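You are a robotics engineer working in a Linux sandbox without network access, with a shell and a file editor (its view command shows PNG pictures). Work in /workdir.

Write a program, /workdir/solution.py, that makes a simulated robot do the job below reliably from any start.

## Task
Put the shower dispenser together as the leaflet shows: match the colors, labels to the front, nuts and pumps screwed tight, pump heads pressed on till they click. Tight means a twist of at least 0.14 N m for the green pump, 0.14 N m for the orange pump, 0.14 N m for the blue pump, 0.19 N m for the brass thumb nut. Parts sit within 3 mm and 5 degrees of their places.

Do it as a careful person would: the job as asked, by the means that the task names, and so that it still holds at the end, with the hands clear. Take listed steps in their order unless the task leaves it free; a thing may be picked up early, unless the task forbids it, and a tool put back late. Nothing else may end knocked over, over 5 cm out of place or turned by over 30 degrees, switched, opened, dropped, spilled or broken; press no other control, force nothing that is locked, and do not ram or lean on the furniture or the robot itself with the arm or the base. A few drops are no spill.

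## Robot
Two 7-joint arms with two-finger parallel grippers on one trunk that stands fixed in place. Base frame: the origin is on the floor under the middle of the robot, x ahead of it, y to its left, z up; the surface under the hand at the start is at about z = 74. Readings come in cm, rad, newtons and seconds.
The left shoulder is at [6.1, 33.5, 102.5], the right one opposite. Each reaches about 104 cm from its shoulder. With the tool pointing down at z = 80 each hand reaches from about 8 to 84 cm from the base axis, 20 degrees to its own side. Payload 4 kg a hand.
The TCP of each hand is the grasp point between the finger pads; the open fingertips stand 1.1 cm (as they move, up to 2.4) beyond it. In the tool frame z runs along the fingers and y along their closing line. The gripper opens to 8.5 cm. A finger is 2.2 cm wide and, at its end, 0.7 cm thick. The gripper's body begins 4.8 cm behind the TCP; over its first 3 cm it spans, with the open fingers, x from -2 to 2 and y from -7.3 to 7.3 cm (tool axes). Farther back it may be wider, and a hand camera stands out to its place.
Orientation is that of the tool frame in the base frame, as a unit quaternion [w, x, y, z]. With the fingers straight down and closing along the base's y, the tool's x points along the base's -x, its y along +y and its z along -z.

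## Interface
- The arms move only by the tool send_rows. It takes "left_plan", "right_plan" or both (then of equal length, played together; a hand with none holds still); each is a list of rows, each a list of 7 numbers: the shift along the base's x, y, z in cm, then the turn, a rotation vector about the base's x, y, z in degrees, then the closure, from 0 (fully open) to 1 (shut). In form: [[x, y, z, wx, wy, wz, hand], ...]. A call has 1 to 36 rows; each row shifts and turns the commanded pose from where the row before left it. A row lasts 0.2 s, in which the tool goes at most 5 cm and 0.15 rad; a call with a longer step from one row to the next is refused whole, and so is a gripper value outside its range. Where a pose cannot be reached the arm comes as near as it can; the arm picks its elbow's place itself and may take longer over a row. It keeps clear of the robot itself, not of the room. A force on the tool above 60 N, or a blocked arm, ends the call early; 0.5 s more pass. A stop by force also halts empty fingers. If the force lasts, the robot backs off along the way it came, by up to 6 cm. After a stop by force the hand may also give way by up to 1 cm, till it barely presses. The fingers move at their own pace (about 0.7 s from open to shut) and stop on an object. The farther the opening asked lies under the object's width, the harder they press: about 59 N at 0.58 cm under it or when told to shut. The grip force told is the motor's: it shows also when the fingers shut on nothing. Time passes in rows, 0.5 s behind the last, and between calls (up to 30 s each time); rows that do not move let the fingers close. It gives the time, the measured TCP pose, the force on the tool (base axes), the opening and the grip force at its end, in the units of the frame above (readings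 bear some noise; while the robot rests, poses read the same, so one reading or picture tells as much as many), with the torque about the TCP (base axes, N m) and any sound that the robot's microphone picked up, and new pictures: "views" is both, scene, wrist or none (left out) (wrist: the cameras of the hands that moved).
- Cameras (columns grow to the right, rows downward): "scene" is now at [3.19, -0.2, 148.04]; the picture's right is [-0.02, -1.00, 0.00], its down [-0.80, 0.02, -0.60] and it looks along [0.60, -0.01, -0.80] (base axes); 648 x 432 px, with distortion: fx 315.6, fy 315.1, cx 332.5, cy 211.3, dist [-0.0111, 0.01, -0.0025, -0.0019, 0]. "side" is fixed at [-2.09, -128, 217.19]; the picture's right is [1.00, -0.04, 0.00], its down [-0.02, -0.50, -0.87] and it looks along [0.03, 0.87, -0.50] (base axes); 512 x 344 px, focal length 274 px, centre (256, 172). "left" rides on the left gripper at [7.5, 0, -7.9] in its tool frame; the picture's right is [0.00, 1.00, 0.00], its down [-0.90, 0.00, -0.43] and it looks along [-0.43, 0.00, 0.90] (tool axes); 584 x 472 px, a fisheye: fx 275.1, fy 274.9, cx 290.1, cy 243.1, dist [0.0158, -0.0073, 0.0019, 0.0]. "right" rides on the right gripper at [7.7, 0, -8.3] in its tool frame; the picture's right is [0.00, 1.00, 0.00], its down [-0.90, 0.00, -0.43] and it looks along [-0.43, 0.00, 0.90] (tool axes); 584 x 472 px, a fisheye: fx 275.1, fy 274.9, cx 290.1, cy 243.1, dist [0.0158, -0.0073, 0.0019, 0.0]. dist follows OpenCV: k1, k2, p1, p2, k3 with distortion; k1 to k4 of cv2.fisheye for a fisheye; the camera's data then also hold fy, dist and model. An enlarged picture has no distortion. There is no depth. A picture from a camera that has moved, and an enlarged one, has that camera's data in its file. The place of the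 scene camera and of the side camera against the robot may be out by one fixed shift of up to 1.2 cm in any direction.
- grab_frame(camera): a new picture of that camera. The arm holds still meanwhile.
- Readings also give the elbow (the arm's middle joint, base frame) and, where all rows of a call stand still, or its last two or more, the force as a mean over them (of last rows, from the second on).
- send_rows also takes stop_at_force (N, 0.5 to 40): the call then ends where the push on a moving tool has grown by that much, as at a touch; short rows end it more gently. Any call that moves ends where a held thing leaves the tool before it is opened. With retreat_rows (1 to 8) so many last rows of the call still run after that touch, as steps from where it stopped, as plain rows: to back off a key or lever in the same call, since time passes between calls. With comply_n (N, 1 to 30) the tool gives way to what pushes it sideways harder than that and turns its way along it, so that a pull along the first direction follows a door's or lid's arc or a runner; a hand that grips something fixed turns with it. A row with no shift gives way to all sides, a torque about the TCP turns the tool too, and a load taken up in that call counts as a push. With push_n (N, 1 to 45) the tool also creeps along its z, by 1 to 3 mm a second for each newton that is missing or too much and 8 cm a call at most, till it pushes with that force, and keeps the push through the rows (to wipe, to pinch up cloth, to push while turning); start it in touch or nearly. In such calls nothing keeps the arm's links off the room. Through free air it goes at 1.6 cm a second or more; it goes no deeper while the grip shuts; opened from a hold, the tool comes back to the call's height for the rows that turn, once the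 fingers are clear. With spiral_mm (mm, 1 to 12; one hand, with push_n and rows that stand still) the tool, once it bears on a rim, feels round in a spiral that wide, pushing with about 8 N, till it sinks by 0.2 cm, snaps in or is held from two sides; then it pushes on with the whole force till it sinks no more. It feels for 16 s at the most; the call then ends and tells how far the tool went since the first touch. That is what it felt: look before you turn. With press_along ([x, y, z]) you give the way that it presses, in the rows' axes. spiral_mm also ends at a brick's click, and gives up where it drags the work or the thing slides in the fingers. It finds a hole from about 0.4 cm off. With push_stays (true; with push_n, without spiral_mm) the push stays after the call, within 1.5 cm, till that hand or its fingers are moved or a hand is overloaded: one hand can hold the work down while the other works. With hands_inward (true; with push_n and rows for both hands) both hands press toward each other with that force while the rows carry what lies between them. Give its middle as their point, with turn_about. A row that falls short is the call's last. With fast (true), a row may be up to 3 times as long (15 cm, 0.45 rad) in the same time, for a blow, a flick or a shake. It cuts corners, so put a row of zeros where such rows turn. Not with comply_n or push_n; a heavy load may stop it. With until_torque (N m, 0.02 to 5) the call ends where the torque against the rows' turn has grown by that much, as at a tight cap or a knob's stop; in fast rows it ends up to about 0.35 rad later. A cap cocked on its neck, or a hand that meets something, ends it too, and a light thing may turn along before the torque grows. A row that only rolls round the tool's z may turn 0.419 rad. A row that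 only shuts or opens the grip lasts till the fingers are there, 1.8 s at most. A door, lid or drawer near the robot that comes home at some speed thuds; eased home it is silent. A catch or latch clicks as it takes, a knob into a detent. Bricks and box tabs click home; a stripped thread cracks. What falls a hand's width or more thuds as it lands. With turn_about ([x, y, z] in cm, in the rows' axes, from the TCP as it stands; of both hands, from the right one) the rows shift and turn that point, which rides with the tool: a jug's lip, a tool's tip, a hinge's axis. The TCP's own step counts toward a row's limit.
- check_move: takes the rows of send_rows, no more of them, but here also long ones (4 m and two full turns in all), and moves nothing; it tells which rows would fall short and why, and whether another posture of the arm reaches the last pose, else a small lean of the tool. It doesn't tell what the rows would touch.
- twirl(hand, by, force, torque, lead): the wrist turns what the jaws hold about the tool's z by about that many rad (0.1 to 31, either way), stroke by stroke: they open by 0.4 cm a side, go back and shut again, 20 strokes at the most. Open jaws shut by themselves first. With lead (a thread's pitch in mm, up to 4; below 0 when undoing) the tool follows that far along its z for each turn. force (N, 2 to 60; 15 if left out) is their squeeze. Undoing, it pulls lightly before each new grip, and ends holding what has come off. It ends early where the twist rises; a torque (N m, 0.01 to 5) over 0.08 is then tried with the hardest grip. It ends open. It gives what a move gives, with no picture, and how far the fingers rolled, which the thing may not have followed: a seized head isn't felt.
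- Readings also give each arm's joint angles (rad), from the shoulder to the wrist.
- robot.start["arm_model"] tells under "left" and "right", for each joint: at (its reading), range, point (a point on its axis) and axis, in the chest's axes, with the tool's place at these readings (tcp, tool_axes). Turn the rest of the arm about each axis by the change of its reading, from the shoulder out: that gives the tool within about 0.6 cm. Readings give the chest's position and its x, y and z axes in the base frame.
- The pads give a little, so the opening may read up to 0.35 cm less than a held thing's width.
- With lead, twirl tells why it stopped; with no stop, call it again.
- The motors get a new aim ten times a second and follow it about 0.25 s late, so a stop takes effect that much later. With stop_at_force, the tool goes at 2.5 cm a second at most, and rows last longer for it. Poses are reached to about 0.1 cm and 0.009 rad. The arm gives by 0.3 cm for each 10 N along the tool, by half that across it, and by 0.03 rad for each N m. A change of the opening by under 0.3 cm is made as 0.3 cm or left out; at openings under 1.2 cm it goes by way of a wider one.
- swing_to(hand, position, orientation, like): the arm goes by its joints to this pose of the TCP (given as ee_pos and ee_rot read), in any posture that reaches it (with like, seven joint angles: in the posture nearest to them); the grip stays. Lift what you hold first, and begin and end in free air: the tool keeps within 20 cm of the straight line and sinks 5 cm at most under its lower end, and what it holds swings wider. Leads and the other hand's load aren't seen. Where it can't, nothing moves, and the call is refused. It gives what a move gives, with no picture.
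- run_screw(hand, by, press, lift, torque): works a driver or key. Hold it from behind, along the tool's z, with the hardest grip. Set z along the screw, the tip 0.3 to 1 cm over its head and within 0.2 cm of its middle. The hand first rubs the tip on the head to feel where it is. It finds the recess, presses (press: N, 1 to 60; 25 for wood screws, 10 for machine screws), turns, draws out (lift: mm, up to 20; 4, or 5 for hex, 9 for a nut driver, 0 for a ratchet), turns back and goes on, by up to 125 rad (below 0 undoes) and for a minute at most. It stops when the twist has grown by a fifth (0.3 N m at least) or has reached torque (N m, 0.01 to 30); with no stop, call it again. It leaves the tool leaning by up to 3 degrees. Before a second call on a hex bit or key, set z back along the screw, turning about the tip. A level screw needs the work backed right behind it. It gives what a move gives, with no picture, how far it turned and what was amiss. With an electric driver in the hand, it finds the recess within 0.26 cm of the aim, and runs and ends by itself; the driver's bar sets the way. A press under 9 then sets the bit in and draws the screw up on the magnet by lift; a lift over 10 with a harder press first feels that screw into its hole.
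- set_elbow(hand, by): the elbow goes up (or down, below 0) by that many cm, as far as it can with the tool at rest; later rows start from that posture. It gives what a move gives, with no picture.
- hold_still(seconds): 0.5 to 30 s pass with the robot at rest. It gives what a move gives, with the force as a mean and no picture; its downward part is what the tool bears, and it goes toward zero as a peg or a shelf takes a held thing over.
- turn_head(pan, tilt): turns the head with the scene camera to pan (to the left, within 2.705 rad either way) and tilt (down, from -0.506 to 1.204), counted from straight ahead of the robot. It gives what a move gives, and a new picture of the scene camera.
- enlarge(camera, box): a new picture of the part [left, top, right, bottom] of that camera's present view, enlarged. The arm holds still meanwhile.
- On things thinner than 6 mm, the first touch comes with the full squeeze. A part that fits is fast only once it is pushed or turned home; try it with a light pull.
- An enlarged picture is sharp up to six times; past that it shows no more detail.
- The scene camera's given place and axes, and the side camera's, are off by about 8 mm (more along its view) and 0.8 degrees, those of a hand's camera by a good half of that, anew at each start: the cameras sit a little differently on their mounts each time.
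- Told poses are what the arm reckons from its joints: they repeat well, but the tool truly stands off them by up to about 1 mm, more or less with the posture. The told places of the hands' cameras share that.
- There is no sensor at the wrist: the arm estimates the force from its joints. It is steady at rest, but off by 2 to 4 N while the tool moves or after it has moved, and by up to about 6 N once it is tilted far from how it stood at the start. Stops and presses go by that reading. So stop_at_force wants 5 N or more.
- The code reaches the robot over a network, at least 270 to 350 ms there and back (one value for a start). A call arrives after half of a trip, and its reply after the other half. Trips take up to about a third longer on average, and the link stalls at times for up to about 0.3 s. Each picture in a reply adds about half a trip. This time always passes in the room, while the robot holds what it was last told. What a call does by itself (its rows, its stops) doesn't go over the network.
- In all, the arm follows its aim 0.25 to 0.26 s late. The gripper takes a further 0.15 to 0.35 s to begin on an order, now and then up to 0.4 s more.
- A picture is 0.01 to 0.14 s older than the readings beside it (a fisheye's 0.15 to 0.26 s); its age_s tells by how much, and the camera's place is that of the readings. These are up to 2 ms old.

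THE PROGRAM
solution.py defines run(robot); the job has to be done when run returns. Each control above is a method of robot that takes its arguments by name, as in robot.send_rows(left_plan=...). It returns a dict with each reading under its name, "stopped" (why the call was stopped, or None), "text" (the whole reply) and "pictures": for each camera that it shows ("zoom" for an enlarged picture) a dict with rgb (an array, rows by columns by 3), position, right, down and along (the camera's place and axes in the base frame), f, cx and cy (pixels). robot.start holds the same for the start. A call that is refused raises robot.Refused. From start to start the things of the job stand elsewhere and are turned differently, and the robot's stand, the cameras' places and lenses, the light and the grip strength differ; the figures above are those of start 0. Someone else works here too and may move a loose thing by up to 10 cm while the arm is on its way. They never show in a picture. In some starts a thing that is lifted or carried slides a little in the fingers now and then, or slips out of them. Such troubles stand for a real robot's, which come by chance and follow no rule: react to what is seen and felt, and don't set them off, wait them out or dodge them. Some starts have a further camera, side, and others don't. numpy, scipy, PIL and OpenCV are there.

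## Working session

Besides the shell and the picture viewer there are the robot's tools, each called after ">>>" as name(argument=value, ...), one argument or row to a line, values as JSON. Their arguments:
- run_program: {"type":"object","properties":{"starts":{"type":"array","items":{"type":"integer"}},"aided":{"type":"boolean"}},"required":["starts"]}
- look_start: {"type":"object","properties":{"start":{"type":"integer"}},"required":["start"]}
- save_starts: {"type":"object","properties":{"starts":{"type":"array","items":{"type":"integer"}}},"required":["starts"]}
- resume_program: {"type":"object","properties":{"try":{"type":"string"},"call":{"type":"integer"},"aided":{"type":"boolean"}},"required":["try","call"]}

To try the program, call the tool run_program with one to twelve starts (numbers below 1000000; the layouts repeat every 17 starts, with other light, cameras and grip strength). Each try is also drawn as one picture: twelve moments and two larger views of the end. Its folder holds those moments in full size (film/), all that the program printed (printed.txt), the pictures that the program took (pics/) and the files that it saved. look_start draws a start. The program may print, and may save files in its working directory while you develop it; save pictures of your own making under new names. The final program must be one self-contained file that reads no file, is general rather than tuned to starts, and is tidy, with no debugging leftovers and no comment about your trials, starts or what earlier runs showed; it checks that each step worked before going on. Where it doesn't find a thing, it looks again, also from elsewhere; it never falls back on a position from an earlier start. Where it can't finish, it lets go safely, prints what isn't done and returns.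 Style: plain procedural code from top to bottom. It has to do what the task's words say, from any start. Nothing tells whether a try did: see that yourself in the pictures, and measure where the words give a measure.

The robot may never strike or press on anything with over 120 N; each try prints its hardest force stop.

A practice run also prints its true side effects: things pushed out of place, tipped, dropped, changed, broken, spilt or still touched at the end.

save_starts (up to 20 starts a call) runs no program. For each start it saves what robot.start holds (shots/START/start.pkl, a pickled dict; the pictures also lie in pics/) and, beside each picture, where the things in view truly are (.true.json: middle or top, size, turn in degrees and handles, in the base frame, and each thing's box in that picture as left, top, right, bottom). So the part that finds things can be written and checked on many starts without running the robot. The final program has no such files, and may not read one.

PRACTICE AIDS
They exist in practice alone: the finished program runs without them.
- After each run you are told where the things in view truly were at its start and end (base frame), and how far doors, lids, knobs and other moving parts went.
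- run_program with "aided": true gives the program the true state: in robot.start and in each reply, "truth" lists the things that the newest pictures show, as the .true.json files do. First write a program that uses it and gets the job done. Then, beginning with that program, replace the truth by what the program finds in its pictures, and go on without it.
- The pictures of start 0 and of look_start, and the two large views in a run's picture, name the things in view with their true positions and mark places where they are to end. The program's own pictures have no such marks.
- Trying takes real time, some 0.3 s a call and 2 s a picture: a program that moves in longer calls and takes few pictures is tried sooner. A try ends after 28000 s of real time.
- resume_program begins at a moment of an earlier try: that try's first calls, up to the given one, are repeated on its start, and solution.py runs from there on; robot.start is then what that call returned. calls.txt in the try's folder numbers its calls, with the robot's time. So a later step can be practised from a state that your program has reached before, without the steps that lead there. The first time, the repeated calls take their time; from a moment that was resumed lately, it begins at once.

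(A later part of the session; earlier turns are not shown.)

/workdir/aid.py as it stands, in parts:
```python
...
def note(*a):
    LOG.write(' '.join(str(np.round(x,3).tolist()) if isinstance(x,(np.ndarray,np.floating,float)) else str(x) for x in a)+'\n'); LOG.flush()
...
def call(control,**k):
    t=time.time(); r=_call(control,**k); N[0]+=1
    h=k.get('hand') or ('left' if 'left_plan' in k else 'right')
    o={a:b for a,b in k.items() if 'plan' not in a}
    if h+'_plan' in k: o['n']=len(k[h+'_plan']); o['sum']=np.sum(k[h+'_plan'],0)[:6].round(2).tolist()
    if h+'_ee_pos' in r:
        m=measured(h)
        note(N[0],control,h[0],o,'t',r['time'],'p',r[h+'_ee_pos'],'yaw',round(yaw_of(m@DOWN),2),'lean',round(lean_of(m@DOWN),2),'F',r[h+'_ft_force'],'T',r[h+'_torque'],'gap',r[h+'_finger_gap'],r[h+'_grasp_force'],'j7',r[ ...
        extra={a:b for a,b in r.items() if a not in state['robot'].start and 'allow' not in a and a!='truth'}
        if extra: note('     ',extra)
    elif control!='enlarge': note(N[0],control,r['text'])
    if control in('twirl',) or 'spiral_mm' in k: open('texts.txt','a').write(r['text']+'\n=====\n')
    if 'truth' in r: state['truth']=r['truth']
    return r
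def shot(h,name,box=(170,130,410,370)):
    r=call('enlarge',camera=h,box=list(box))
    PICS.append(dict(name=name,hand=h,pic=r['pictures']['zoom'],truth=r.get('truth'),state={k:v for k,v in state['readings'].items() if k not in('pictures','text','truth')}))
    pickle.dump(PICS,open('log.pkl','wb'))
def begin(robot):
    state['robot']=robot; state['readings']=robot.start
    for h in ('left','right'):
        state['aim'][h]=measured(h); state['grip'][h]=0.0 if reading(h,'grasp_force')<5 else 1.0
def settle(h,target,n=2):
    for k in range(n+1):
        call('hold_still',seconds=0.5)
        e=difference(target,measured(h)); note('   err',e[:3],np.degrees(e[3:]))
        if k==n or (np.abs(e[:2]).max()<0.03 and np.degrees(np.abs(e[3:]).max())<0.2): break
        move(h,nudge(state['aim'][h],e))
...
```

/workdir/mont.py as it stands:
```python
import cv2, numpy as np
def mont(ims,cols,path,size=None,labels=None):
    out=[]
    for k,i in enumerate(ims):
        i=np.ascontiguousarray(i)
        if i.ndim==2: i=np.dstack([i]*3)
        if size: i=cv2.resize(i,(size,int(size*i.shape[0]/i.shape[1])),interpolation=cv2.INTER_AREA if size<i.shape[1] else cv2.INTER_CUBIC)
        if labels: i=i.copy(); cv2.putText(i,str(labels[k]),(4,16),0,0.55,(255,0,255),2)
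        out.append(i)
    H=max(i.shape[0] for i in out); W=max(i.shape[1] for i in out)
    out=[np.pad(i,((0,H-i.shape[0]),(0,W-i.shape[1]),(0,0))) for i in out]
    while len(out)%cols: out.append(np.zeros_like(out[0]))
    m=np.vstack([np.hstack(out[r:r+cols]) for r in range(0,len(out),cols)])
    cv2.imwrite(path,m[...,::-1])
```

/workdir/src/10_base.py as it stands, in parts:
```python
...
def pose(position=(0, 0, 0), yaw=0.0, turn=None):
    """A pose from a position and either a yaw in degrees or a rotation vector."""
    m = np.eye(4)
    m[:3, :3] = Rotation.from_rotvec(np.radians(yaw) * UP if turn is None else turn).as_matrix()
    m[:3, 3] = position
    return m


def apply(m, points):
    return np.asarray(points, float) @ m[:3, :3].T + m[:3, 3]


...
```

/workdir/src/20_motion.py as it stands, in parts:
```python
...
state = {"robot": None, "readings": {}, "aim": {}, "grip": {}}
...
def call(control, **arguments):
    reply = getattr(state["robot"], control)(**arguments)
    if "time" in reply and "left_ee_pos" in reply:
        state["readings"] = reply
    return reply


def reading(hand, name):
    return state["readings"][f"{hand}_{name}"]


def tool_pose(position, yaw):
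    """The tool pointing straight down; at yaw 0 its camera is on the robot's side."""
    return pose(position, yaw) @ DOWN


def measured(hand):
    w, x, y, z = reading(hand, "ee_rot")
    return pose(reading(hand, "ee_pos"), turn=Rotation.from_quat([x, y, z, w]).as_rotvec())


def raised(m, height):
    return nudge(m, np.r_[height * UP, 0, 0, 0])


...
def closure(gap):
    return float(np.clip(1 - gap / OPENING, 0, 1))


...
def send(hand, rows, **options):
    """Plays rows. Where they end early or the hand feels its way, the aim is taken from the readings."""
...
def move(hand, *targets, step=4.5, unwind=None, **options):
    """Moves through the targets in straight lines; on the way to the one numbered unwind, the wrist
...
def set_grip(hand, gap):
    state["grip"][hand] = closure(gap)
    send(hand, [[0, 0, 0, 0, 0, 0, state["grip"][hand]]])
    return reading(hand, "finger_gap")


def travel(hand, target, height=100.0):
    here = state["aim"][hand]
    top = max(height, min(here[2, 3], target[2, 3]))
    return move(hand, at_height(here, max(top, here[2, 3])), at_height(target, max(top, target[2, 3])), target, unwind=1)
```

```bash
cd /workdir; cat runs/006_start0/log.txt | cut -c1-230; python3 -c "
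import pickle
from mont import mont
L=pickle.load(open('runs/006_start0/log.pkl','rb'))
mont([l['pic']['rgb'] for l in L],3,'pics/A.png',480,[l['name'] for l in L])
print(L[-1]['truth'])
"
```

```text
1 send_rows r {'n': 12, 'sum': [4.34, -16.56, -2.48, 0.07, 0.07, -90.0]} t 3.1 p [45.01, -38.04, 107.96] yaw -90.0 lean 0.16 F [-0.3, 2.1, 1.0] T [-0.22, 0.01, -0.12] gap 8.51 0.0 j7 1.484  
2 send_rows l {'n': 7, 'sum': [3.28, -11.79, -13.57, -0.04, 0.11, 38.11]} t 5.3 p [48.04, -1.21, 91.28] yaw 37.92 lean 0.16 F [-0.7, 1.7, 0.1] T [-0.33, -0.08, -0.04] gap 6.52 0.0 j7 1.597  
3 send_rows l {'n': 4, 'sum': [0.0, -0.0, -8.0, 0.0, -0.0, -0.0]} t 7.0 p [48.0, -1.18, 83.22] yaw 37.81 lean 0.23 F [0.4, 1.0, -0.2] T [-0.18, 0.13, -0.2] gap 6.52 0.1 j7 1.562  
4 send_rows l {'n': 1, 'sum': [0.0, 0.0, 0.0, 0.0, 0.0, 0.0]} t 9.3 p [48.0, -1.14, 83.26] yaw 37.92 lean 0.23 F [0.4, 1.1, -0.4] T [-0.18, 0.11, -0.2] gap 4.81 58.0 j7 1.562  
      {'left_mean force': [0.38, 1.13, -0.33], 'right_mean force': [-0.55, 1.98, 0.28]}
5 send_rows l {'n': 14, 'sum': [10.52, -1.09, 3.75, -0.0, -0.0, 55.0]} t 13.2 p [58.56, -2.23, 86.95] yaw 92.92 lean 0.11 F [-0.3, 1.5, -1.2] T [-0.13, 0.09, 0.03] gap 4.81 58.6 j7 0.862  
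6 hold_still r {'seconds': 0.5} t 14.5 p [44.97, -38.02, 107.92] yaw -89.84 lean 0.11 F [0.7, 2.8, 0.6] T [-0.28, 0.13, -0.1] gap 8.51 0.0 j7 1.485  
      {'left_mean force': [-0.26, 1.49, -0.89], 'right_mean force': [0.61, 2.82, 0.45]}
   err [-0.026, 0.048, -0.03] [0.083, -0.079, 0.162]
7 send_rows l {'n': 1, 'sum': [-0.03, 0.05, -0.03, 0.08, -0.08, 0.16]} t 15.6 p [58.55, -2.24, 86.97] yaw 93.32 lean 0.11 F [-1.1, 1.0, -1.0] T [-0.07, -0.01, 0.07] gap 4.81 58.2 j7 0.853  
8 hold_still r {'seconds': 0.5} t 16.9 p [44.97, -38.02, 107.92] yaw -89.84 lean 0.11 F [0.5, 2.7, 0.4] T [-0.28, 0.09, -0.09] gap 8.51 0.0 j7 1.485  
      {'left_mean force': [-1.06, 0.96, -0.95], 'right_mean force': [0.61, 2.83, 0.47]}
   err [-0.026, 0.048, -0.02] [0.083, -0.079, -0.324]
9 send_rows l {'n': 1, 'sum': [-0.03, 0.05, -0.02, 0.08, -0.08, -0.32]} t 17.9 p [58.45, -2.12, 86.94] yaw 92.75 lean 0.11 F [-0.6, 0.3, -0.1] T [0.02, -0.05, 0.15] gap 4.81 58.7 j7 0.862  
10 hold_still r {'seconds': 0.5} t 19.3 p [44.97, -38.02, 107.92] yaw -89.84 lean 0.11 F [0.9, 2.7, 0.4] T [-0.28, 0.14, -0.09] gap 8.51 0.1 j7 1.485  
      {'left_mean force': [-0.62, 0.24, -0.19], 'right_mean force': [0.58, 2.8, 0.44]}
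   err [0.074, -0.062, 0.03] [0.083, -0.079, 0.245]
12 send_rows l {'stop_at_force': 7, 'n': 7, 'sum': [0.0, 0.0, -3.3, 0.0, 0.0, 0.0]} t 22.4 p [58.54, -2.21, 84.07] yaw 92.75 lean 0.16 F [0.4, -0.8, 1.2] T [-0.07, 0.03, -0.08] gap 4.81 58.1 j7 0.853 STOP stopped in row 7 (left ha
      {'stopped in row 7 (left hand)': "the force on the tool changed by as much as was asked; the commanded pose now lies on the row's line, as far along as the tool got"}
13 send_rows l {'n': 1, 'sum': [0.0, 0.0, 0.0, 0.0, 0.0, 0.0]} t 23.9 p [58.45, -2.15, 84.04] yaw 92.92 lean 0.26 F [0.6, -0.5, 0.6] T [0.05, -0.05, -0.11] gap 6.28 0.0 j7 0.853  
      {'left_mean force': [0.72, -0.53, 0.74], 'right_mean force': [0.66, 2.77, 0.43]}
14 send_rows l {'n': 2, 'sum': [0.0, 0.0, 8.0, 0.0, 0.0, 0.0]} t 25.1 p [58.41, -2.16, 92.16] yaw 92.92 lean 0.16 F [-0.5, 1.1, -1.0] T [-0.27, -0.2, -0.19] gap 6.28 0.0 j7 0.864  
16 send_rows l {'n': 11, 'sum': [-0.94, 30.11, -0.87, -0.15, -0.06, 43.25]} t 28.7 p [57.59, 27.94, 91.21] yaw 136.31 lean 0.26 F [-1.4, 1.8, -0.3] T [-0.32, -0.25, -0.02] gap 6.55 0.1 j7 0.66  
17 send_rows l {'n': 4, 'sum': [0.0, 0.0, -8.0, -0.0, 0.0, 0.0]} t 30.3 p [57.55, 27.9, 83.25] yaw 136.21 lean 0.26 F [-1.0, 0.5, 0.4] T [-0.08, -0.09, -0.06] gap 6.55 0.2 j7 0.677  
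18 send_rows l {'n': 1, 'sum': [0.0, 0.0, 0.0, 0.0, 0.0, 0.0]} t 32.4 p [57.55, 27.92, 83.29] yaw 136.21 lean 0.23 F [-1.4, 0.2, 2.6] T [-0.02, -0.14, -0.07] gap 4.81 58.1 j7 0.677  
      {'left_mean force': [-1.63, 0.46, 1.59], 'right_mean force': [0.21, 2.11, 0.23]}
19 send_rows l {'n': 13, 'sum': [0.6, -23.9, 3.75, 0.0, -0.0, -43.0]} t 36.0 p [58.1, 4.05, 86.91] yaw 93.24 lean 0.11 F [-0.4, 1.0, -0.3] T [-0.22, -0.07, -0.07] gap 4.81 58.2 j7 0.911  
20 hold_still r {'seconds': 0.5} t 37.4 p [44.97, -38.02, 107.92] yaw -89.84 lean 0.11 F [-0.1, 2.7, 1.5] T [-0.29, -0.07, -0.12] gap 8.51 0.0 j7 1.485  
      {'left_mean force': [-0.61, 1.01, -0.07], 'right_mean force': [-0.05, 2.69, 1.53]}
   err [0.07, -0.04, 0.0] [0.075, 0.245, -0.241]
21 send_rows l {'n': 1, 'sum': [0.07, -0.04, 0.0, 0.07, 0.25, -0.24]} t 38.5 p [58.21, 4.05, 86.87] yaw 92.75 lean 0.26 F [-0.1, 1.3, -0.7] T [-0.34, -0.08, -0.14] gap 4.81 57.6 j7 0.922  
22 hold_still r {'seconds': 0.5} t 39.9 p [44.97, -38.02, 107.92] yaw -89.84 lean 0.11 F [-0.2, 3.1, 1.7] T [-0.35, -0.08, -0.12] gap 8.51 0.1 j7 1.485  
      {'left_mean force': [-0.17, 1.23, -0.56], 'right_mean force': [-0.08, 2.72, 1.55]}
   err [-0.01, -0.02, 0.0] [0.083, -0.079, 0.245]
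23 send_rows l {'n': 1, 'sum': [-0.01, -0.02, 0.0, 0.08, -0.08, 0.25]} t 40.9 p [58.21, 4.02, 86.94] yaw 92.75 lean 0.11 F [-0.2, 1.2, -0.6] T [-0.32, -0.12, -0.13] gap 4.81 57.6 j7 0.92  
24 hold_still r {'seconds': 0.5} t 42.3 p [44.97, -38.02, 107.92] yaw -89.84 lean 0.11 F [-0.2, 2.8, 1.5] T [-0.31, -0.08, -0.13] gap 8.51 0.1 j7 1.485  
      {'left_mean force': [-0.18, 1.21, -0.56], 'right_mean force': [-0.1, 2.71, 1.54]}
   err [-0.01, -0.02, 0.01] [0.083, -0.079, 0.245]
26 send_rows l {'stop_at_force': 7, 'n': 7, 'sum': [0.0, 0.0, -3.3, 0.0, 0.0, 0.0]} t 45.5 p [58.22, 4.02, 84.08] yaw 92.75 lean 0.16 F [-0.9, 0.9, -1.2] T [-0.15, -0.19, -0.19] gap 4.81 58.0 j7 0.915 STOP stopped in row 7 (left h
      {'stopped in row 7 (left hand)': "the force on the tool changed by as much as was asked; the commanded pose now lies on the row's line, as far along as the tool got"}
27 send_rows l {'n': 1, 'sum': [0.0, 0.0, 0.0, 0.0, 0.0, 0.0]} t 47.2 p [58.22, 4.02, 84.08] yaw 93.24 lean 0.16 F [-1.0, 0.4, -1.5] T [-0.03, -0.16, -0.14] gap 6.28 0.1 j7 0.906  
      {'left_mean force': [-1.02, 0.49, -1.4], 'right_mean force': [-0.05, 2.71, 1.54]}
28 send_rows l {'n': 2, 'sum': [0.0, 0.0, 8.0, 0.0, 0.0, 0.0]} t 48.4 p [58.24, 4.03, 92.1] yaw 93.24 lean 0.16 F [1.2, -0.4, -1.0] T [0.07, 0.07, -0.13] gap 6.25 0.1 j7 0.92  
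30 send_rows l {'n': 11, 'sum': [9.78, 25.78, -0.88, 0.02, -0.16, 10.25]} t 52.0 p [68.05, 29.83, 91.29] yaw 103.4 lean 0.32 F [-1.0, 1.2, 1.3] T [-0.26, -0.29, -0.11] gap 6.55 0.2 j7 1.216  
31 send_rows l {'n': 4, 'sum': [0.0, 0.0, -8.0, 0.0, 0.0, -0.0]} t 53.6 p [68.02, 29.76, 83.17] yaw 103.4 lean 0.23 F [-0.5, 1.5, -0.2] T [-0.23, -0.03, -0.1] gap 6.55 0.0 j7 1.203  
32 send_rows l {'n': 1, 'sum': [0.0, 0.0, 0.0, 0.0, 0.0, 0.0]} t 55.7 p [68.01, 29.77, 83.17] yaw 103.4 lean 0.16 F [-0.8, 1.7, -0.4] T [-0.28, -0.05, -0.14] gap 4.81 57.0 j7 1.203  
      {'left_mean force': [-0.73, 1.74, -0.39], 'right_mean force': [2.03, 2.72, 1.87]}
33 send_rows l {'n': 12, 'sum': [-10.12, -19.61, 3.75, 0.0, -0.0, -10.0]} t 59.0 p [57.97, 10.15, 86.97] yaw 93.49 lean 0.36 F [-1.5, 1.8, 0.0] T [-0.32, -0.18, -0.24] gap 4.81 57.4 j7 0.99  
34 hold_still r {'seconds': 0.5} t 60.3 p [44.97, -38.02, 107.92] yaw -89.84 lean 0.11 F [-0.8, 3.1, 1.2] T [-0.35, -0.19, -0.23] gap 8.51 0.1 j7 1.485  
      {'left_mean force': [-1.1, 1.0, -0.07], 'right_mean force': [-0.56, 3.24, 1.11]}
   err [-0.064, -0.008, 0.05] [0.075, 0.245, -0.486]
35 send_rows l {'n': 1, 'sum': [-0.06, -0.01, 0.05, 0.07, 0.25, -0.49]} t 61.4 p [57.89, 10.12, 86.96] yaw 93.0 lean 0.46 F [-0.4, 1.1, -0.7] T [-0.16, -0.12, -0.17] gap 4.81 57.6 j7 0.995  
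36 hold_still r {'seconds': 0.5} t 62.7 p [44.97, -38.02, 107.92] yaw -89.84 lean 0.11 F [-0.6, 3.0, 1.2] T [-0.33, -0.15, -0.23] gap 8.51 0.1 j7 1.485  
      {'left_mean force': [-0.55, 1.26, -0.62], 'right_mean force': [-0.59, 3.17, 1.16]}
   err [0.006, 0.052, -0.03] [-0.316, -0.333, 0.0]
37 send_rows l {'n': 1, 'sum': [0.01, 0.05, -0.03, -0.32, -0.33, 0.0]} t 63.8 p [57.87, 10.18, 86.95] yaw 93.0 lean 0.34 F [-1.3, 0.9, 0.1] T [-0.12, -0.33, -0.18] gap 4.81 57.5 j7 0.997  
38 hold_still r {'seconds': 0.5} t 65.1 p [44.97, -38.02, 107.92] yaw -89.84 lean 0.11 F [-0.1, 3.3, 1.2] T [-0.38, -0.08, -0.23] gap 8.51 0.0 j7 1.485  
      {'left_mean force': [-1.32, 0.83, 0.18], 'right_mean force': [-0.1, 3.34, 1.02]}
   err [0.016, 0.002, 0.03] [0.075, 0.245, 0.0]
40 send_rows l {'stop_at_force': 7, 'n': 7, 'sum': [0.0, 0.0, -3.3, 0.0, 0.0, 0.0]} t 67.9 p [57.91, 10.15, 83.96] yaw 92.92 lean 0.16 F [-2.0, 0.7, 3.7] T [-0.06, -0.13, -0.13] gap 4.81 57.9 j7 0.99  
41 send_rows l {'n': 1, 'sum': [0.0, 0.0, 0.0, 0.0, 0.0, 0.0]} t 69.7 p [57.92, 10.15, 83.95] yaw 93.0 lean 0.26 F [-1.0, 0.6, -1.2] T [-0.14, -0.16, -0.16] gap 6.28 0.1 j7 0.99  
      {'left_mean force': [-0.98, 0.61, -1.09], 'right_mean force': [-0.12, 3.31, 1.04]}
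42 send_rows l {'n': 2, 'sum': [0.0, 0.0, 8.0, 0.0, 0.0, 0.0]} t 71.0 p [57.83, 10.18, 91.65] yaw 93.0 lean 0.26 F [-0.7, 0.9, -0.7] T [-0.04, -0.18, -0.02] gap 6.25 0.0 j7 1.004  
44 send_rows l {'n': 11, 'sum': [-12.92, 17.17, -7.32, 0.22, 0.13, 20.49]} t 74.5 p [44.95, 27.35, 84.38] yaw 113.41 lean 0.11 F [-0.6, 0.7, -0.2] T [-0.02, -0.08, -0.14] gap 6.28 0.1 j7 0.929  
45 send_rows l {'n': 4, 'sum': [0.0, 0.0, -8.0, 0.0, 0.0, -0.0]} t 76.2 p [44.89, 27.33, 76.29] yaw 113.26 lean 0.0 F [-1.6, 0.8, -0.4] T [-0.08, -0.28, -0.02] gap 6.28 0.0 j7 0.895  
46 send_rows l {'n': 1, 'sum': [0.0, 0.0, 0.0, 0.0, 0.0, 0.0]} t 78.5 p [44.92, 27.35, 76.34] yaw 113.26 lean 0.11 F [-1.4, 0.4, 1.2] T [-0.11, -0.29, -0.04] gap 4.39 57.8 j7 0.894  
      {'left_mean force': [-1.51, 0.85, -0.08], 'right_mean force': [1.07, 2.3, 1.28]}
47 send_rows l {'n': 15, 'sum': [13.3, -23.4, 14.6, 0.0, 0.0, -20.0]} t 82.4 p [58.32, 3.94, 90.95] yaw 93.49 lean 0.36 F [-0.8, 0.8, -1.2] T [-0.16, -0.07, -0.09] gap 4.39 57.7 j7 0.892  
48 hold_still r {'seconds': 0.5} t 83.7 p [44.97, -38.02, 107.92] yaw -89.84 lean 0.11 F [-2.0, 1.1, 0.6] T [-0.18, -0.45, -0.22] gap 8.51 0.2 j7 1.487  
      {'left_mean force': [-0.97, 0.32, -1.65], 'right_mean force': [-1.94, 1.24, 0.57]}
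   err [-0.06, 0.05, 0.01] [-0.166, 0.158, -0.486]
49 send_rows l {'n': 1, 'sum': [-0.06, 0.05, 0.01, -0.17, 0.16, -0.49]} t 84.8 p [58.27, 3.95, 90.92] yaw 93.0 lean 0.26 F [-1.2, 0.7, -1.7] T [-0.16, -0.16, -0.16] gap 4.39 57.3 j7 0.899  
50 hold_still r {'seconds': 0.5} t 86.1 p [44.97, -38.02, 107.92] yaw -89.84 lean 0.11 F [-2.2, 1.3, 0.7] T [-0.2, -0.47, -0.22] gap 8.51 0.1 j7 1.487  
      {'left_mean force': [-1.19, 0.73, -1.75], 'right_mean force': [-1.92, 1.27, 0.54]}
   err [-0.07, 0.05, 0.03] [-0.087, 0.241, 0.0]
51 send_rows l {'n': 1, 'sum': [-0.07, 0.05, 0.03, -0.09, 0.24, 0.0]} t 87.1 p [58.16, 4.05, 91.01] yaw 93.0 lean 0.47 F [0.0, 0.8, -1.4] T [-0.13, 0.06, -0.19] gap 4.39 57.7 j7 0.908  
52 hold_still r {'seconds': 0.5} t 88.5 p [44.97, -38.02, 107.92] yaw -89.84 lean 0.11 F [-1.9, 1.3, 0.9] T [-0.22, -0.43, -0.22] gap 8.51 0.0 j7 1.487  
      {'left_mean force': [-0.05, 0.8, -1.4], 'right_mean force': [-1.95, 1.29, 0.61]}
   err [0.03, -0.07, -0.04] [0.412, -0.233, 0.0]
54 send_rows l {'stop_at_force': 7, 'n': 9, 'sum': [0.0, 0.0, -4.1, 0.0, 0.0, 0.0]} t 91.9 p [58.2, 4.0, 87.55] yaw 93.0 lean 0.34 F [-0.9, -1.8, 1.5] T [0.18, -0.16, -0.17] gap 4.39 57.8 j7 0.897 STOP stopped in row 9 (left hand)
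      {'stopped in row 9 (left hand)': "the force on the tool changed by as much as was asked; the commanded pose now lies on the row's line, as far along as the tool got"}
56 send_rows l {'n': 1, 'sum': [0.0, 0.0, 0.0, 0.0, 0.0, 0.0]} t 94.0 p [58.17, 4.09, 87.55] yaw 93.0 lean 0.26 F [-1.4, 0.0, 1.1] T [0.0, -0.17, -0.2] gap 5.99 0.2 j7 0.899  
      {'left_mean force': [-1.24, -0.59, 0.78], 'right_mean force': [-1.94, 1.88, 1.19]}
57 send_rows l {'n': 3, 'sum': [0.0, 0.0, 10.0, 0.0, 0.0, 0.0]} t 95.5 p [58.14, 4.06, 97.51] yaw 93.0 lean 0.34 F [-1.6, 1.2, -0.7] T [-0.07, -0.25, -0.02] gap 5.99 0.2 j7 0.918  
59 send_rows l {'n': 10, 'sum': [-13.2, 34.0, 10.45, 0.24, -0.24, -3.0]} t 99.6 p [44.96, 38.0, 107.99] yaw 89.84 lean 0.0 F [-0.8, -0.4, -0.2] T [-0.09, -0.1, -0.16] gap 5.99 0.0 j7 1.66  
[{'name': 'dispenser holder', 'centre': [58.2, 4.0, 80.6], 'size': [25.6, 7.2, 13.2], 'yaw': 93.0, 'tilt': 0, 'foot_top_z': [74.0, 87.2]}, {'name': 'green shampoo bottle', 'centre': [58.5, -2.1, 81.4], 'size': [4.8, 4.8, 13.2], 'yaw': 93.0, 'tilt': 0, 'foot_top_z': [74.8, 88.0]}, {'name': 'orange conditioner bottle', 'centre': [58.2, 3.9, 81.4], 'size': [4.8, 4.8, 13.2], 'yaw': 94.0, 'tilt': 0, 'foot_top_z': [74.8, 88.0]}, {'name': 'blue body wash bottle', 'centre': [57.9, 10.1, 81.4], 'size': [4.8, 4.8, 13.2], 'yaw': 93.0, 'tilt': 0, 'foot_top_z': [74.8, 88.0]}, {'name': 'lock bar', 'centre': [58.2, 4.1, 85.6], 'size': [25.6, 4.4, 0.9], 'yaw': 93.0, 'tilt': 0, 'foot_top_z': [85.2, 86.1]}, {'name': 'green pump', 'centre': [67.9, -37.6, 82.1], 'size': [3.2, 3.2, 11.9], 'yaw': -92.0, 'tilt': 0, 'foot_top_z': [76.2, 88.1]}, {'name': 'pump head', 'centre': [42.9, -12.4, 74.9], 'size': [2.4, 5.0, 1.8], 'yaw': -62.0, 'tilt': 0, 'foot_top_z': [74.0, 75.8]}, {'name': 'orange pump', 'centre':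 [68.2, -27.2, 82.1], 'size': [3.2, 3.2, 11.9], 'yaw': -92.0, 'tilt': 0, 'foot_top_z': [76.2, 88.1]}, {'name': 'pump head', 'centre': [47.3, -30.3, 74.9], 'size': [2.4, 5.0, 1.8], 'yaw': -86.0, 'tilt': 0, 'foot_top_z': [74.0, 75.8]}, {'name': 'blue pump', 'centre': [68.0, -32.4, 82.1], 'size': [3.2, 3.2, 11.9], 'yaw': -92.0, 'tilt': 0, 'foot_top_z': [76.2, 88.1]}, {'name': 'pump head', 'centre': [47.4, -36.0, 74.9], 'size': [2.4, 5.0, 1.8], 'yaw': -86.0, 'tilt': 0, 'foot_top_z': [74.0, 75.8]}, {'name': 'brass thumb nut', 'centre': [49.0, -13.2, 74.7], 'size': [2.6, 2.5, 1.5], 'yaw': -20.0, 'tilt': 0, 'foot_top_z': [74.0, 75.5]}, {'name': 'brass thumb nut', 'centre': [41.6, -20.5, 74.7], 'size': [2.6, 2.5, 1.5], 'yaw': -107.0, 'tilt': 0, 'foot_top_z': [74.0, 75.5]}, {'name': 'shower dispenser leaflet', 'centre': [80.2, 1.2, 87.3], 'size': [42.0, 19.3, 26.5], 'yaw': -92.0, 'tilt': 0, 'foot_top_z': [74.0, 100.5]}, {'name': 'pump drying stand', 'centre': [68.0, -32.4, 79.0], 'size': [17.0, 7.0, 10.0], 'yaw': -92.0, 'tilt': 0, 'foot_top_z': [74.0, 84.0]}]
```

View /workdir/pics/A.png

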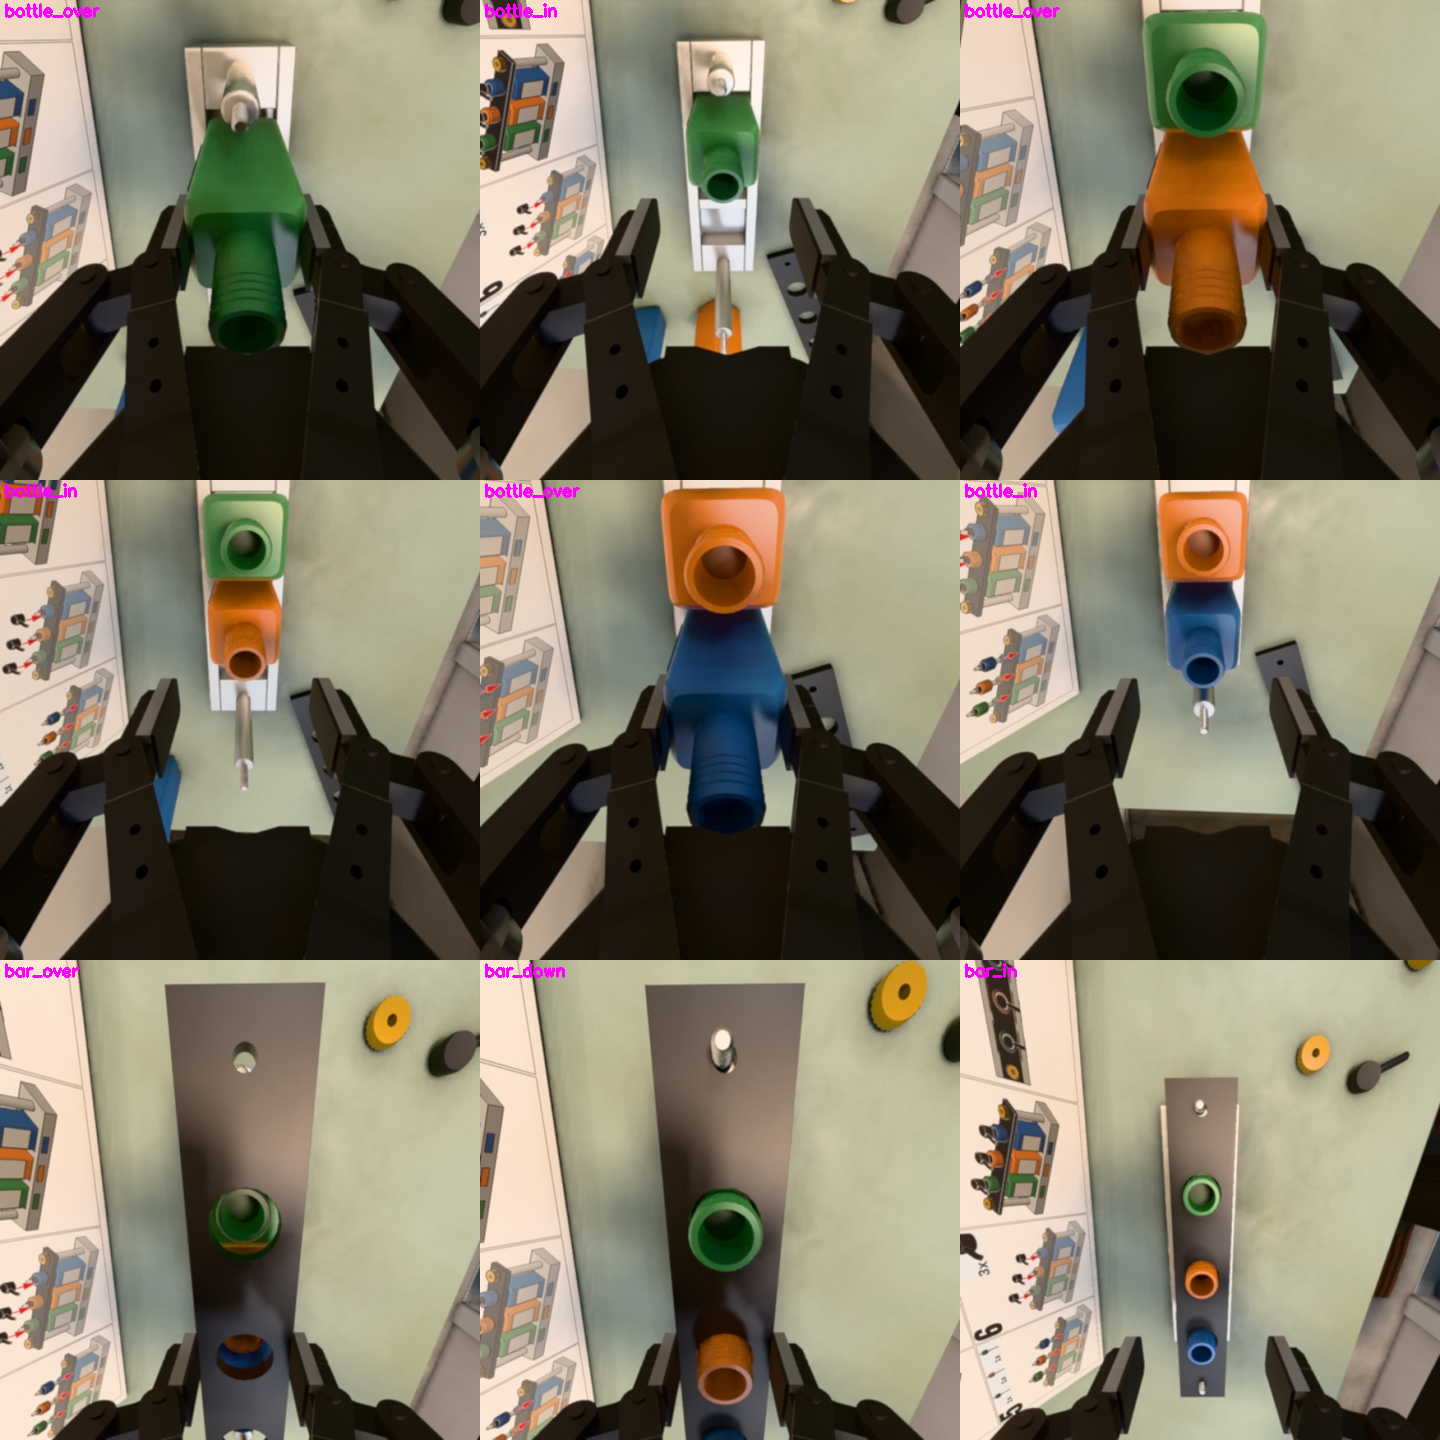

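```bash
cd /workdir && python3 - <<'EOF'
s=open('aid.py').read()
s=s.replace("""'t',r['time'],""","""'t',r['time'],'real',round(time.time()-t),""")
s=s.replace("extra={a:b for a,b in r.items() if a not in state['robot'].start and 'allow' not in a and a!='truth'}","extra={a:b for a,b in r.items() if not a.startswith(('left','right','chest','head','stopped','text','time','pictures','truth'))}")
open('aid.py','w').write(s)
EOF
cat > t2.py <<'EOF'

def roll(h,angle,**k):
    n=int(np.ceil(abs(angle)/23)); return send(h,[[0,0,0,0,0,-angle/n,state['grip'][h]]]*n,**k)
def run(robot):
    begin(robot)
    H=pose((58.2,4.0,74),93); h='right'
    for k,xy in enumerate([(49.0,-13.2),(41.6,-20.5)]):
        q=apply(H,(11.2*(2*k-1),0,13.2+2.7))
        state['grip'][h]=closure(4.0)
        G=tool_pose((*xy,76.7),0+(-20 if k==0 else -60)); P=tool_pose(q,3)
        travel(h,raised(G,5),94); move(h,G,step=2.5); set_grip(h,0)
        travel(h,raised(P,0.6),94); settle(h,raised(P,0.6),1); shot(h,'nut_over')
        move(h,raised(state['aim'][h],-2),step=0.5,stop_at_force=6); shot(h,'nut_down')
        if k==0:
            send(h,[[0,0,0,0,0,0,1]]*3,push_n=6)
            for i in range(3): roll(h,90,push_n=6,until_torque=0.15)
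            shot(h,'nut_rolled')
            r=call('twirl',hand=h,by=6.3,force=15,torque=0.25,lead=1.0)
        else:
            r=call('twirl',hand=h,by=31,force=15,torque=0.25,lead=1.0)
        state['aim'][h]=measured(h); state['grip'][h]=closure(reading(h,'finger_gap')); shot(h,'nut_twirled')
        move(h,raised(state['aim'][h],6))
        note([ (t['name'],t['centre'],t['yaw'],t['tilt']) for t in PICS[-1]['truth'] if t['name'].endswith(('nut','holder','bar'))])
EOF
cat src/10_base.py src/20_motion.py aid.py t2.py > solution.py
```

```text
(no output)
```

>>> resume_program(
  try="runs/006_start0",
  call=59,
  aided=true,
)

```text
start 0: the program ran to its end; ended at 240 s after 32 calls; force stops 0; side effects: none; picture: runs/007_start0/film.png
truly, at the start (base frame, cm): dispenser holder middle [58.2, 4.0, 80.6], turned 93.0 degrees; green shampoo bottle middle [48.0, -1.1, 80.6], turned 38.0 degrees; orange conditioner bottle middle [57.6, 27.9, 80.6], turned 136.0 degrees; blue body wash bottle middle [68.0, 29.8, 80.6], turned 103.0 degrees; lock bar middle [44.9, 27.4, 74.4], turned 113.0 degrees; green pump middle [67.9, -37.6, 82.1], turned -92.0 degrees; pump head middle [42.9, -12.4, 74.9], turned -62.0 degrees; orange pump middle [68.2, -27.2, 82.1], turned -92.0 degrees; pump head middle [47.3, -30.3, 74.9], turned -86.0 degrees; blue pump middle [68.0, -32.4, 82.1], turned -92.0 degrees; pump head middle [47.4, -36.0, 74.9], turned -86.0 degrees; brass thumb nut middle [49.0, -13.2, 74.7], turned -20.0 degrees; brass thumb nut middle [41.6, -20.5, 74.7], turned -107.0 degrees; shower dispenser leaflet middle [80.2, 1.2, 87.3], turned -92.0 degrees; pump drying stand middle [68.0, -32.4, 79.0], turned -92.0 degrees
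truly, at the end (base frame, cm): dispenser holder middle [58.2, 4.0, 80.6], turned 93.0 degrees; green shampoo bottle middle [58.5, -2.1, 81.4], turned 93.0 degrees; orange conditioner bottle middle [58.2, 3.9, 81.4], turned 93.0 degrees; blue body wash bottle middle [57.9, 10.1, 81.4], turned 93.0 degrees; lock bar middle [58.2, 4.1, 85.6], turned 93.0 degrees; green pump middle [67.9, -37.6, 82.1], turned -92.0 degrees; pump head middle [42.9, -12.4, 74.9], turned -62.0 degrees; orange pump middle [68.2, -27.2, 82.1], turned -92.0 degrees; pump head middle [47.3, -30.3, 74.9], turned -86.0 degrees; blue pump middle [68.0, -32.4, 82.1], turned -92.0 degrees; pump head middle [47.4, -36.0, 74.9], turned -86.0 degrees; brass thumb nut middle [58.9, -7.2, 87.3], turned -156.0 degrees; brass thumb nut middle [57.6, 15.2, 87.2], turned 30.0 degrees; shower dispenser leaflet middle [80.2, 1.2, 87.3], turned -92.0 degrees
```

```bash
cd /workdir; cat runs/007_start0/log.txt | cut -c1-330; tail -n 32 runs/007_start0/texts.txt | cut -c1-300; python3 -c "
import pickle
from mont import mont
L=pickle.load(open('runs/007_start0/log.pkl','rb'))
mont([l['pic']['rgb'] for l in L],4,'pics/A.png',400,[l['name'] for l in L])
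"
```

```text
1 send_rows r {'n': 12, 'sum': [4.06, 24.84, -26.22, -0.12, -0.09, 69.84]} t 103.0 real 10 p [48.96, -13.21, 81.68] yaw -19.92 lean 0.23 F [0.0, 1.5, 0.5] T [-0.25, 0.01, -0.28] gap 4.03 0.1 j7 1.712  
2 send_rows r {'n': 2, 'sum': [0.0, 0.0, -5.0, 0.0, -0.0, -0.0]} t 104.2 real 3 p [48.95, -13.17, 76.73] yaw -20.04 lean 0.11 F [1.1, 2.2, 2.1] T [-0.32, 0.16, -0.27] gap 4.03 0.0 j7 1.656  
3 send_rows r {'n': 1, 'sum': [0.0, 0.0, 0.0, 0.0, 0.0, 0.0]} t 105.8 real 6 p [48.96, -13.17, 76.66] yaw -19.92 lean 0.11 F [1.2, 2.5, 2.2] T [-0.36, 0.17, -0.28] gap 2.48 58.3 j7 1.655  
4 send_rows r {'n': 8, 'sum': [9.79, 6.02, 13.8, -0.0, 0.0, 23.0]} t 108.3 real 13 p [58.82, -7.1, 90.52] yaw 2.86 lean 0.34 F [-1.2, 1.7, 1.5] T [-0.55, -0.26, -0.16] gap 2.48 58.9 j7 2.269  
5 hold_still r {'seconds': 0.5} t 109.6 real 5 p [58.77, -7.16, 90.45] yaw 2.86 lean 0.23 F [-0.6, 1.6, 0.7] T [-0.55, -0.15, -0.15] gap 2.48 59.0 j7 2.267  
   err [0.016, -0.025, 0.05] [-0.006, 0.229, 0.136]
6 send_rows r {'n': 1, 'sum': [0.02, -0.02, 0.05, -0.01, 0.23, 0.14]} t 110.7 real 4 p [58.75, -7.18, 90.45] yaw 3.21 lean 0.23 F [0.9, 1.8, -1.2] T [-0.49, 0.06, -0.1] gap 2.48 58.8 j7 2.278  
7 hold_still r {'seconds': 0.5} t 112.0 real 5 p [58.77, -7.21, 90.52] yaw 3.21 lean 0.11 F [0.8, 2.1, -0.8] T [-0.5, 0.05, -0.08] gap 2.48 58.2 j7 2.278  
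   err [0.016, 0.025, -0.02] [0.003, -0.115, -0.208]
9 send_rows r {'stop_at_force': 6, 'n': 4, 'sum': [0.0, 0.0, -2.0, 0.0, 0.0, 0.0]} t 114.3 real 11 p [58.78, -7.19, 89.36] yaw 3.21 lean 0.11 F [0.1, 2.8, 1.8] T [-0.57, -0.16, 0.08] gap 2.48 59.1 j7 2.271 STOP stopped in row 4 (right hand): the force on the tool changed by as much as was asked; the commanded pose now lies on th
11 send_rows r {'push_n': 6, 'n': 3, 'sum': [0, 0, 0, 0, 0, 0]} t 116.2 real 9 p [58.78, -7.19, 89.36] yaw 3.21 lean 0.11 F [-1.2, 2.1, 6.3] T [-0.61, -0.13, 0.08] gap 2.48 59.2 j7 2.269  
12 send_rows r {'push_n': 6, 'until_torque': 0.15, 'n': 4, 'sum': [0.0, 0.0, 0.0, 0.0, 0.0, -90.0]} t 119.4 real 21 p [58.83, -7.12, 89.32] yaw -86.6 lean 0.16 F [-0.5, 1.4, 5.5] T [-0.47, 0.21, -0.18] gap 2.48 58.4 j7 0.869  
13 send_rows r {'push_n': 6, 'until_torque': 0.15, 'n': 4, 'sum': [0.0, 0.0, 0.0, 0.0, 0.0, -90.0]} t 121.4 real 14 p [58.86, -7.13, 89.32] yaw -118.66 lean 0.26 F [0.2, 1.5, 1.3] T [-0.45, -0.05, -0.09] gap 2.48 58.7 j7 0.38 STOP stopped in row 2 (right hand): the torque grew by the amount asked; the commanded pose is now the m
14 send_rows r {'push_n': 6, 'until_torque': 0.15, 'n': 4, 'sum': [0.0, 0.0, 0.0, 0.0, 0.0, -90.0]} t 123.5 real 14 p [58.89, -7.15, 89.3] yaw -156.35 lean 0.16 F [-1.3, 2.8, 2.2] T [-0.71, -0.1, -0.14] gap 2.48 58.6 j7 -0.195 STOP stopped in row 3 (right hand): the torque grew by the amount asked; the commanded pose is now the 
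16 twirl r {'hand': 'right', 'by': 6.3, 'force': 15, 'torque': 0.25, 'lead': 1.0} t 146.9 real 117 p [58.88, -7.16, 89.19] yaw 23.54 lean 0.36 F [-0.7, 0.7, 1.5] T [-0.13, -0.17, -0.24] gap 3.76 0.1 j7 -2.897  
      {'fingers rolled': 6.283, 'strokes': 3}
18 send_rows r {'n': 2, 'sum': [0.0, 0.0, 6.0, 0.0, 0.0, 0.0]} t 148.7 real 4 p [58.9, -7.1, 95.26] yaw 23.54 lean 0.47 F [0.5, 1.2, 0.0] T [-0.23, -0.05, -0.13] gap 3.76 0.0 j7 -2.929  
[('dispenser holder', [58.2, 4.0, 80.6], 93.0, 0), ('lock bar', [58.2, 4.1, 85.6], 93.0, 0), ('brass thumb nut', [58.9, -7.2, 87.3], -156.0, 0), ('brass thumb nut', [41.6, -20.5, 74.7], -107.0, 0)]
19 send_rows r {'n': 36, 'sum': [-17.28, -13.34, -5.29, -0.07, -0.07, 276.46]} t 156.7 real 23 p [41.63, -20.41, 90.04] yaw -59.84 lean 0.11 F [0.0, 1.5, 1.8] T [-0.23, 0.11, -0.02] gap 4.09 0.0 j7 1.492  
20 send_rows r {'n': 2, 'sum': [0.0, 0.0, -8.2, 0.0, 0.0, 0.0]} t 157.9 real 4 p [41.73, -20.4, 81.9] yaw -60.1 lean 0.11 F [-0.9, 2.1, 1.2] T [-0.43, -0.15, -0.09] gap 4.09 0.1 j7 1.377  
21 send_rows r {'n': 2, 'sum': [0.0, 0.0, -5.0, -0.0, -0.0, 0.0]} t 159.2 real 3 p [41.68, -20.37, 76.88] yaw -60.1 lean 0.11 F [-1.5, 0.9, 1.1] T [-0.14, -0.2, -0.14] gap 4.09 0.0 j7 1.304  
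22 send_rows r {'n': 1, 'sum': [0.0, 0.0, 0.0, 0.0, 0.0, 0.0]} t 160.8 real 5 p [41.67, -20.4, 76.92] yaw -60.1 lean 0.11 F [-0.7, 0.5, 0.9] T [-0.13, -0.04, -0.21] gap 2.56 58.6 j7 1.302  
23 send_rows r {'n': 14, 'sum': [16.01, 35.68, 13.8, -0.0, 0.0, 63.0]} t 164.9 real 19 p [57.41, 14.61, 94.06] yaw 2.06 lean 0.26 F [0.0, 1.4, 1.5] T [-0.36, -0.1, -0.14] gap 2.56 58.7 j7 2.419  
24 hold_still r {'seconds': 0.5} t 166.2 real 5 p [57.42, 14.61, 94.11] yaw 2.06 lean 0.26 F [-0.2, 1.9, 1.3] T [-0.42, -0.12, -0.14] gap 2.56 59.2 j7 2.419  
   err [0.194, 0.575, -3.61] [-0.121, 0.226, 0.938]
25 send_rows r {'n': 1, 'sum': [0.19, 0.57, -3.61, -0.12, 0.23, 0.94]} t 167.3 real 5 p [57.67, 15.2, 90.71] yaw 3.09 lean 0.41 F [0.2, 1.4, 1.8] T [-0.29, 0.0, -0.06] gap 2.56 58.6 j7 2.381  
26 hold_still r {'seconds': 0.5} t 168.7 real 5 p [57.6, 15.18, 90.48] yaw 3.09 lean 0.23 F [0.9, 1.5, -0.7] T [-0.24, 0.08, -0.06] gap 2.56 58.8 j7 2.382  
   err [0.014, 0.005, 0.02] [-0.229, -0.006, -0.093]
28 send_rows r {'stop_at_force': 6, 'n': 4, 'sum': [0.0, 0.0, -2.0, 0.0, 0.0, 0.0]} t 170.9 real 9 p [57.6, 15.21, 89.59] yaw 3.09 lean 0.11 F [0.2, 3.1, 1.2] T [-0.44, -0.13, -0.08] gap 2.56 58.7 j7 2.367 STOP stopped in row 4 (right hand): the force on the tool changed by as much as was asked; the commanded pose now lies on th
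30 twirl r {'hand': 'right', 'by': 31, 'force': 15, 'torque': 0.25, 'lead': 1.0} t 237.6 real 308 p [57.58, 15.14, 89.4] yaw 73.17 lean 0.34 F [-0.1, 4.2, 0.2] T [-0.65, -0.11, -0.06] gap 3.83 0.1 j7 -2.592  
      {'fingers rolled': 17.628, 'strokes': 6}
32 send_rows r {'n': 2, 'sum': [0.0, 0.0, 6.0, 0.0, 0.0, 0.0]} t 240.1 real 7 p [57.4, 15.05, 93.49] yaw 73.17 lean 0.49 F [1.2, 2.1, -0.3] T [-0.41, 0.03, -0.24] gap 3.83 0.0 j7 -2.609  
[('dispenser holder', [58.2, 4.0, 80.6], 93.0, 0), ('lock bar', [58.2, 4.1, 85.6], 93.0, 0), ('brass thumb nut', [58.9, -7.2, 87.3], -156.0, 0), ('brass thumb nut', [57.6, 15.2, 87.2], 30.0, 0)]
right_elbow: [29.61, -12.6, 130.8]
chest position: [0.01, 0.02, 102.46]
chest axes: [[1.0, 0.0, 0.0], [0.0, 1.0, 0.0], [0.0, 0.0, 1.0]]
head pan, tilt: [-0.023, 0.922]
fingers rolled: 6.283
strokes: 3
=====
time: 237.6
left_ee_pos: [44.97, 38.0, 107.96]
left_ee_rot: [0.0, -0.706, 0.708, 0.0]
left_ft_force: [-0.3, 1.4, -0.4]
left_mean force: [-0.29, 1.42, -0.35]
left_torque: [-0.18, -0.16, 0.07]
left_finger_gap: 5.99
left_grasp_force: 0.1
left_joint angles: [-0.291, 0.206, -0.202, 1.522, 0.042, 1.417, 1.66]
left_elbow: [13.99, 35.98, 143.7]
right_ee_pos: [57.58, 15.14, 89.4]
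right_ee_rot: [0.0, -0.596, 0.803, 0.003]
right_ft_force: [-0.1, 4.2, 0.2]
right_mean force: [-0.1, 4.02, 0.2]
right_torque: [-0.65, -0.11, -0.06]
right_finger_gap: 3.83
right_grasp_force: 0.1
right_joint angles: [0.763, 1.196, 0.126, 0.293, -0.124, 1.653, -2.592]
right_elbow: [34.71, -6.29, 117.81]
chest position: [0.01, 0.02, 102.46]
chest axes: [[1.0, 0.0, 0.0], [0.0, 1.0, 0.0], [0.0, 0.0, 1.0]]
head pan, tilt: [-0.023, 0.922]
fingers rolled: 17.628
strokes: 6
=====
```

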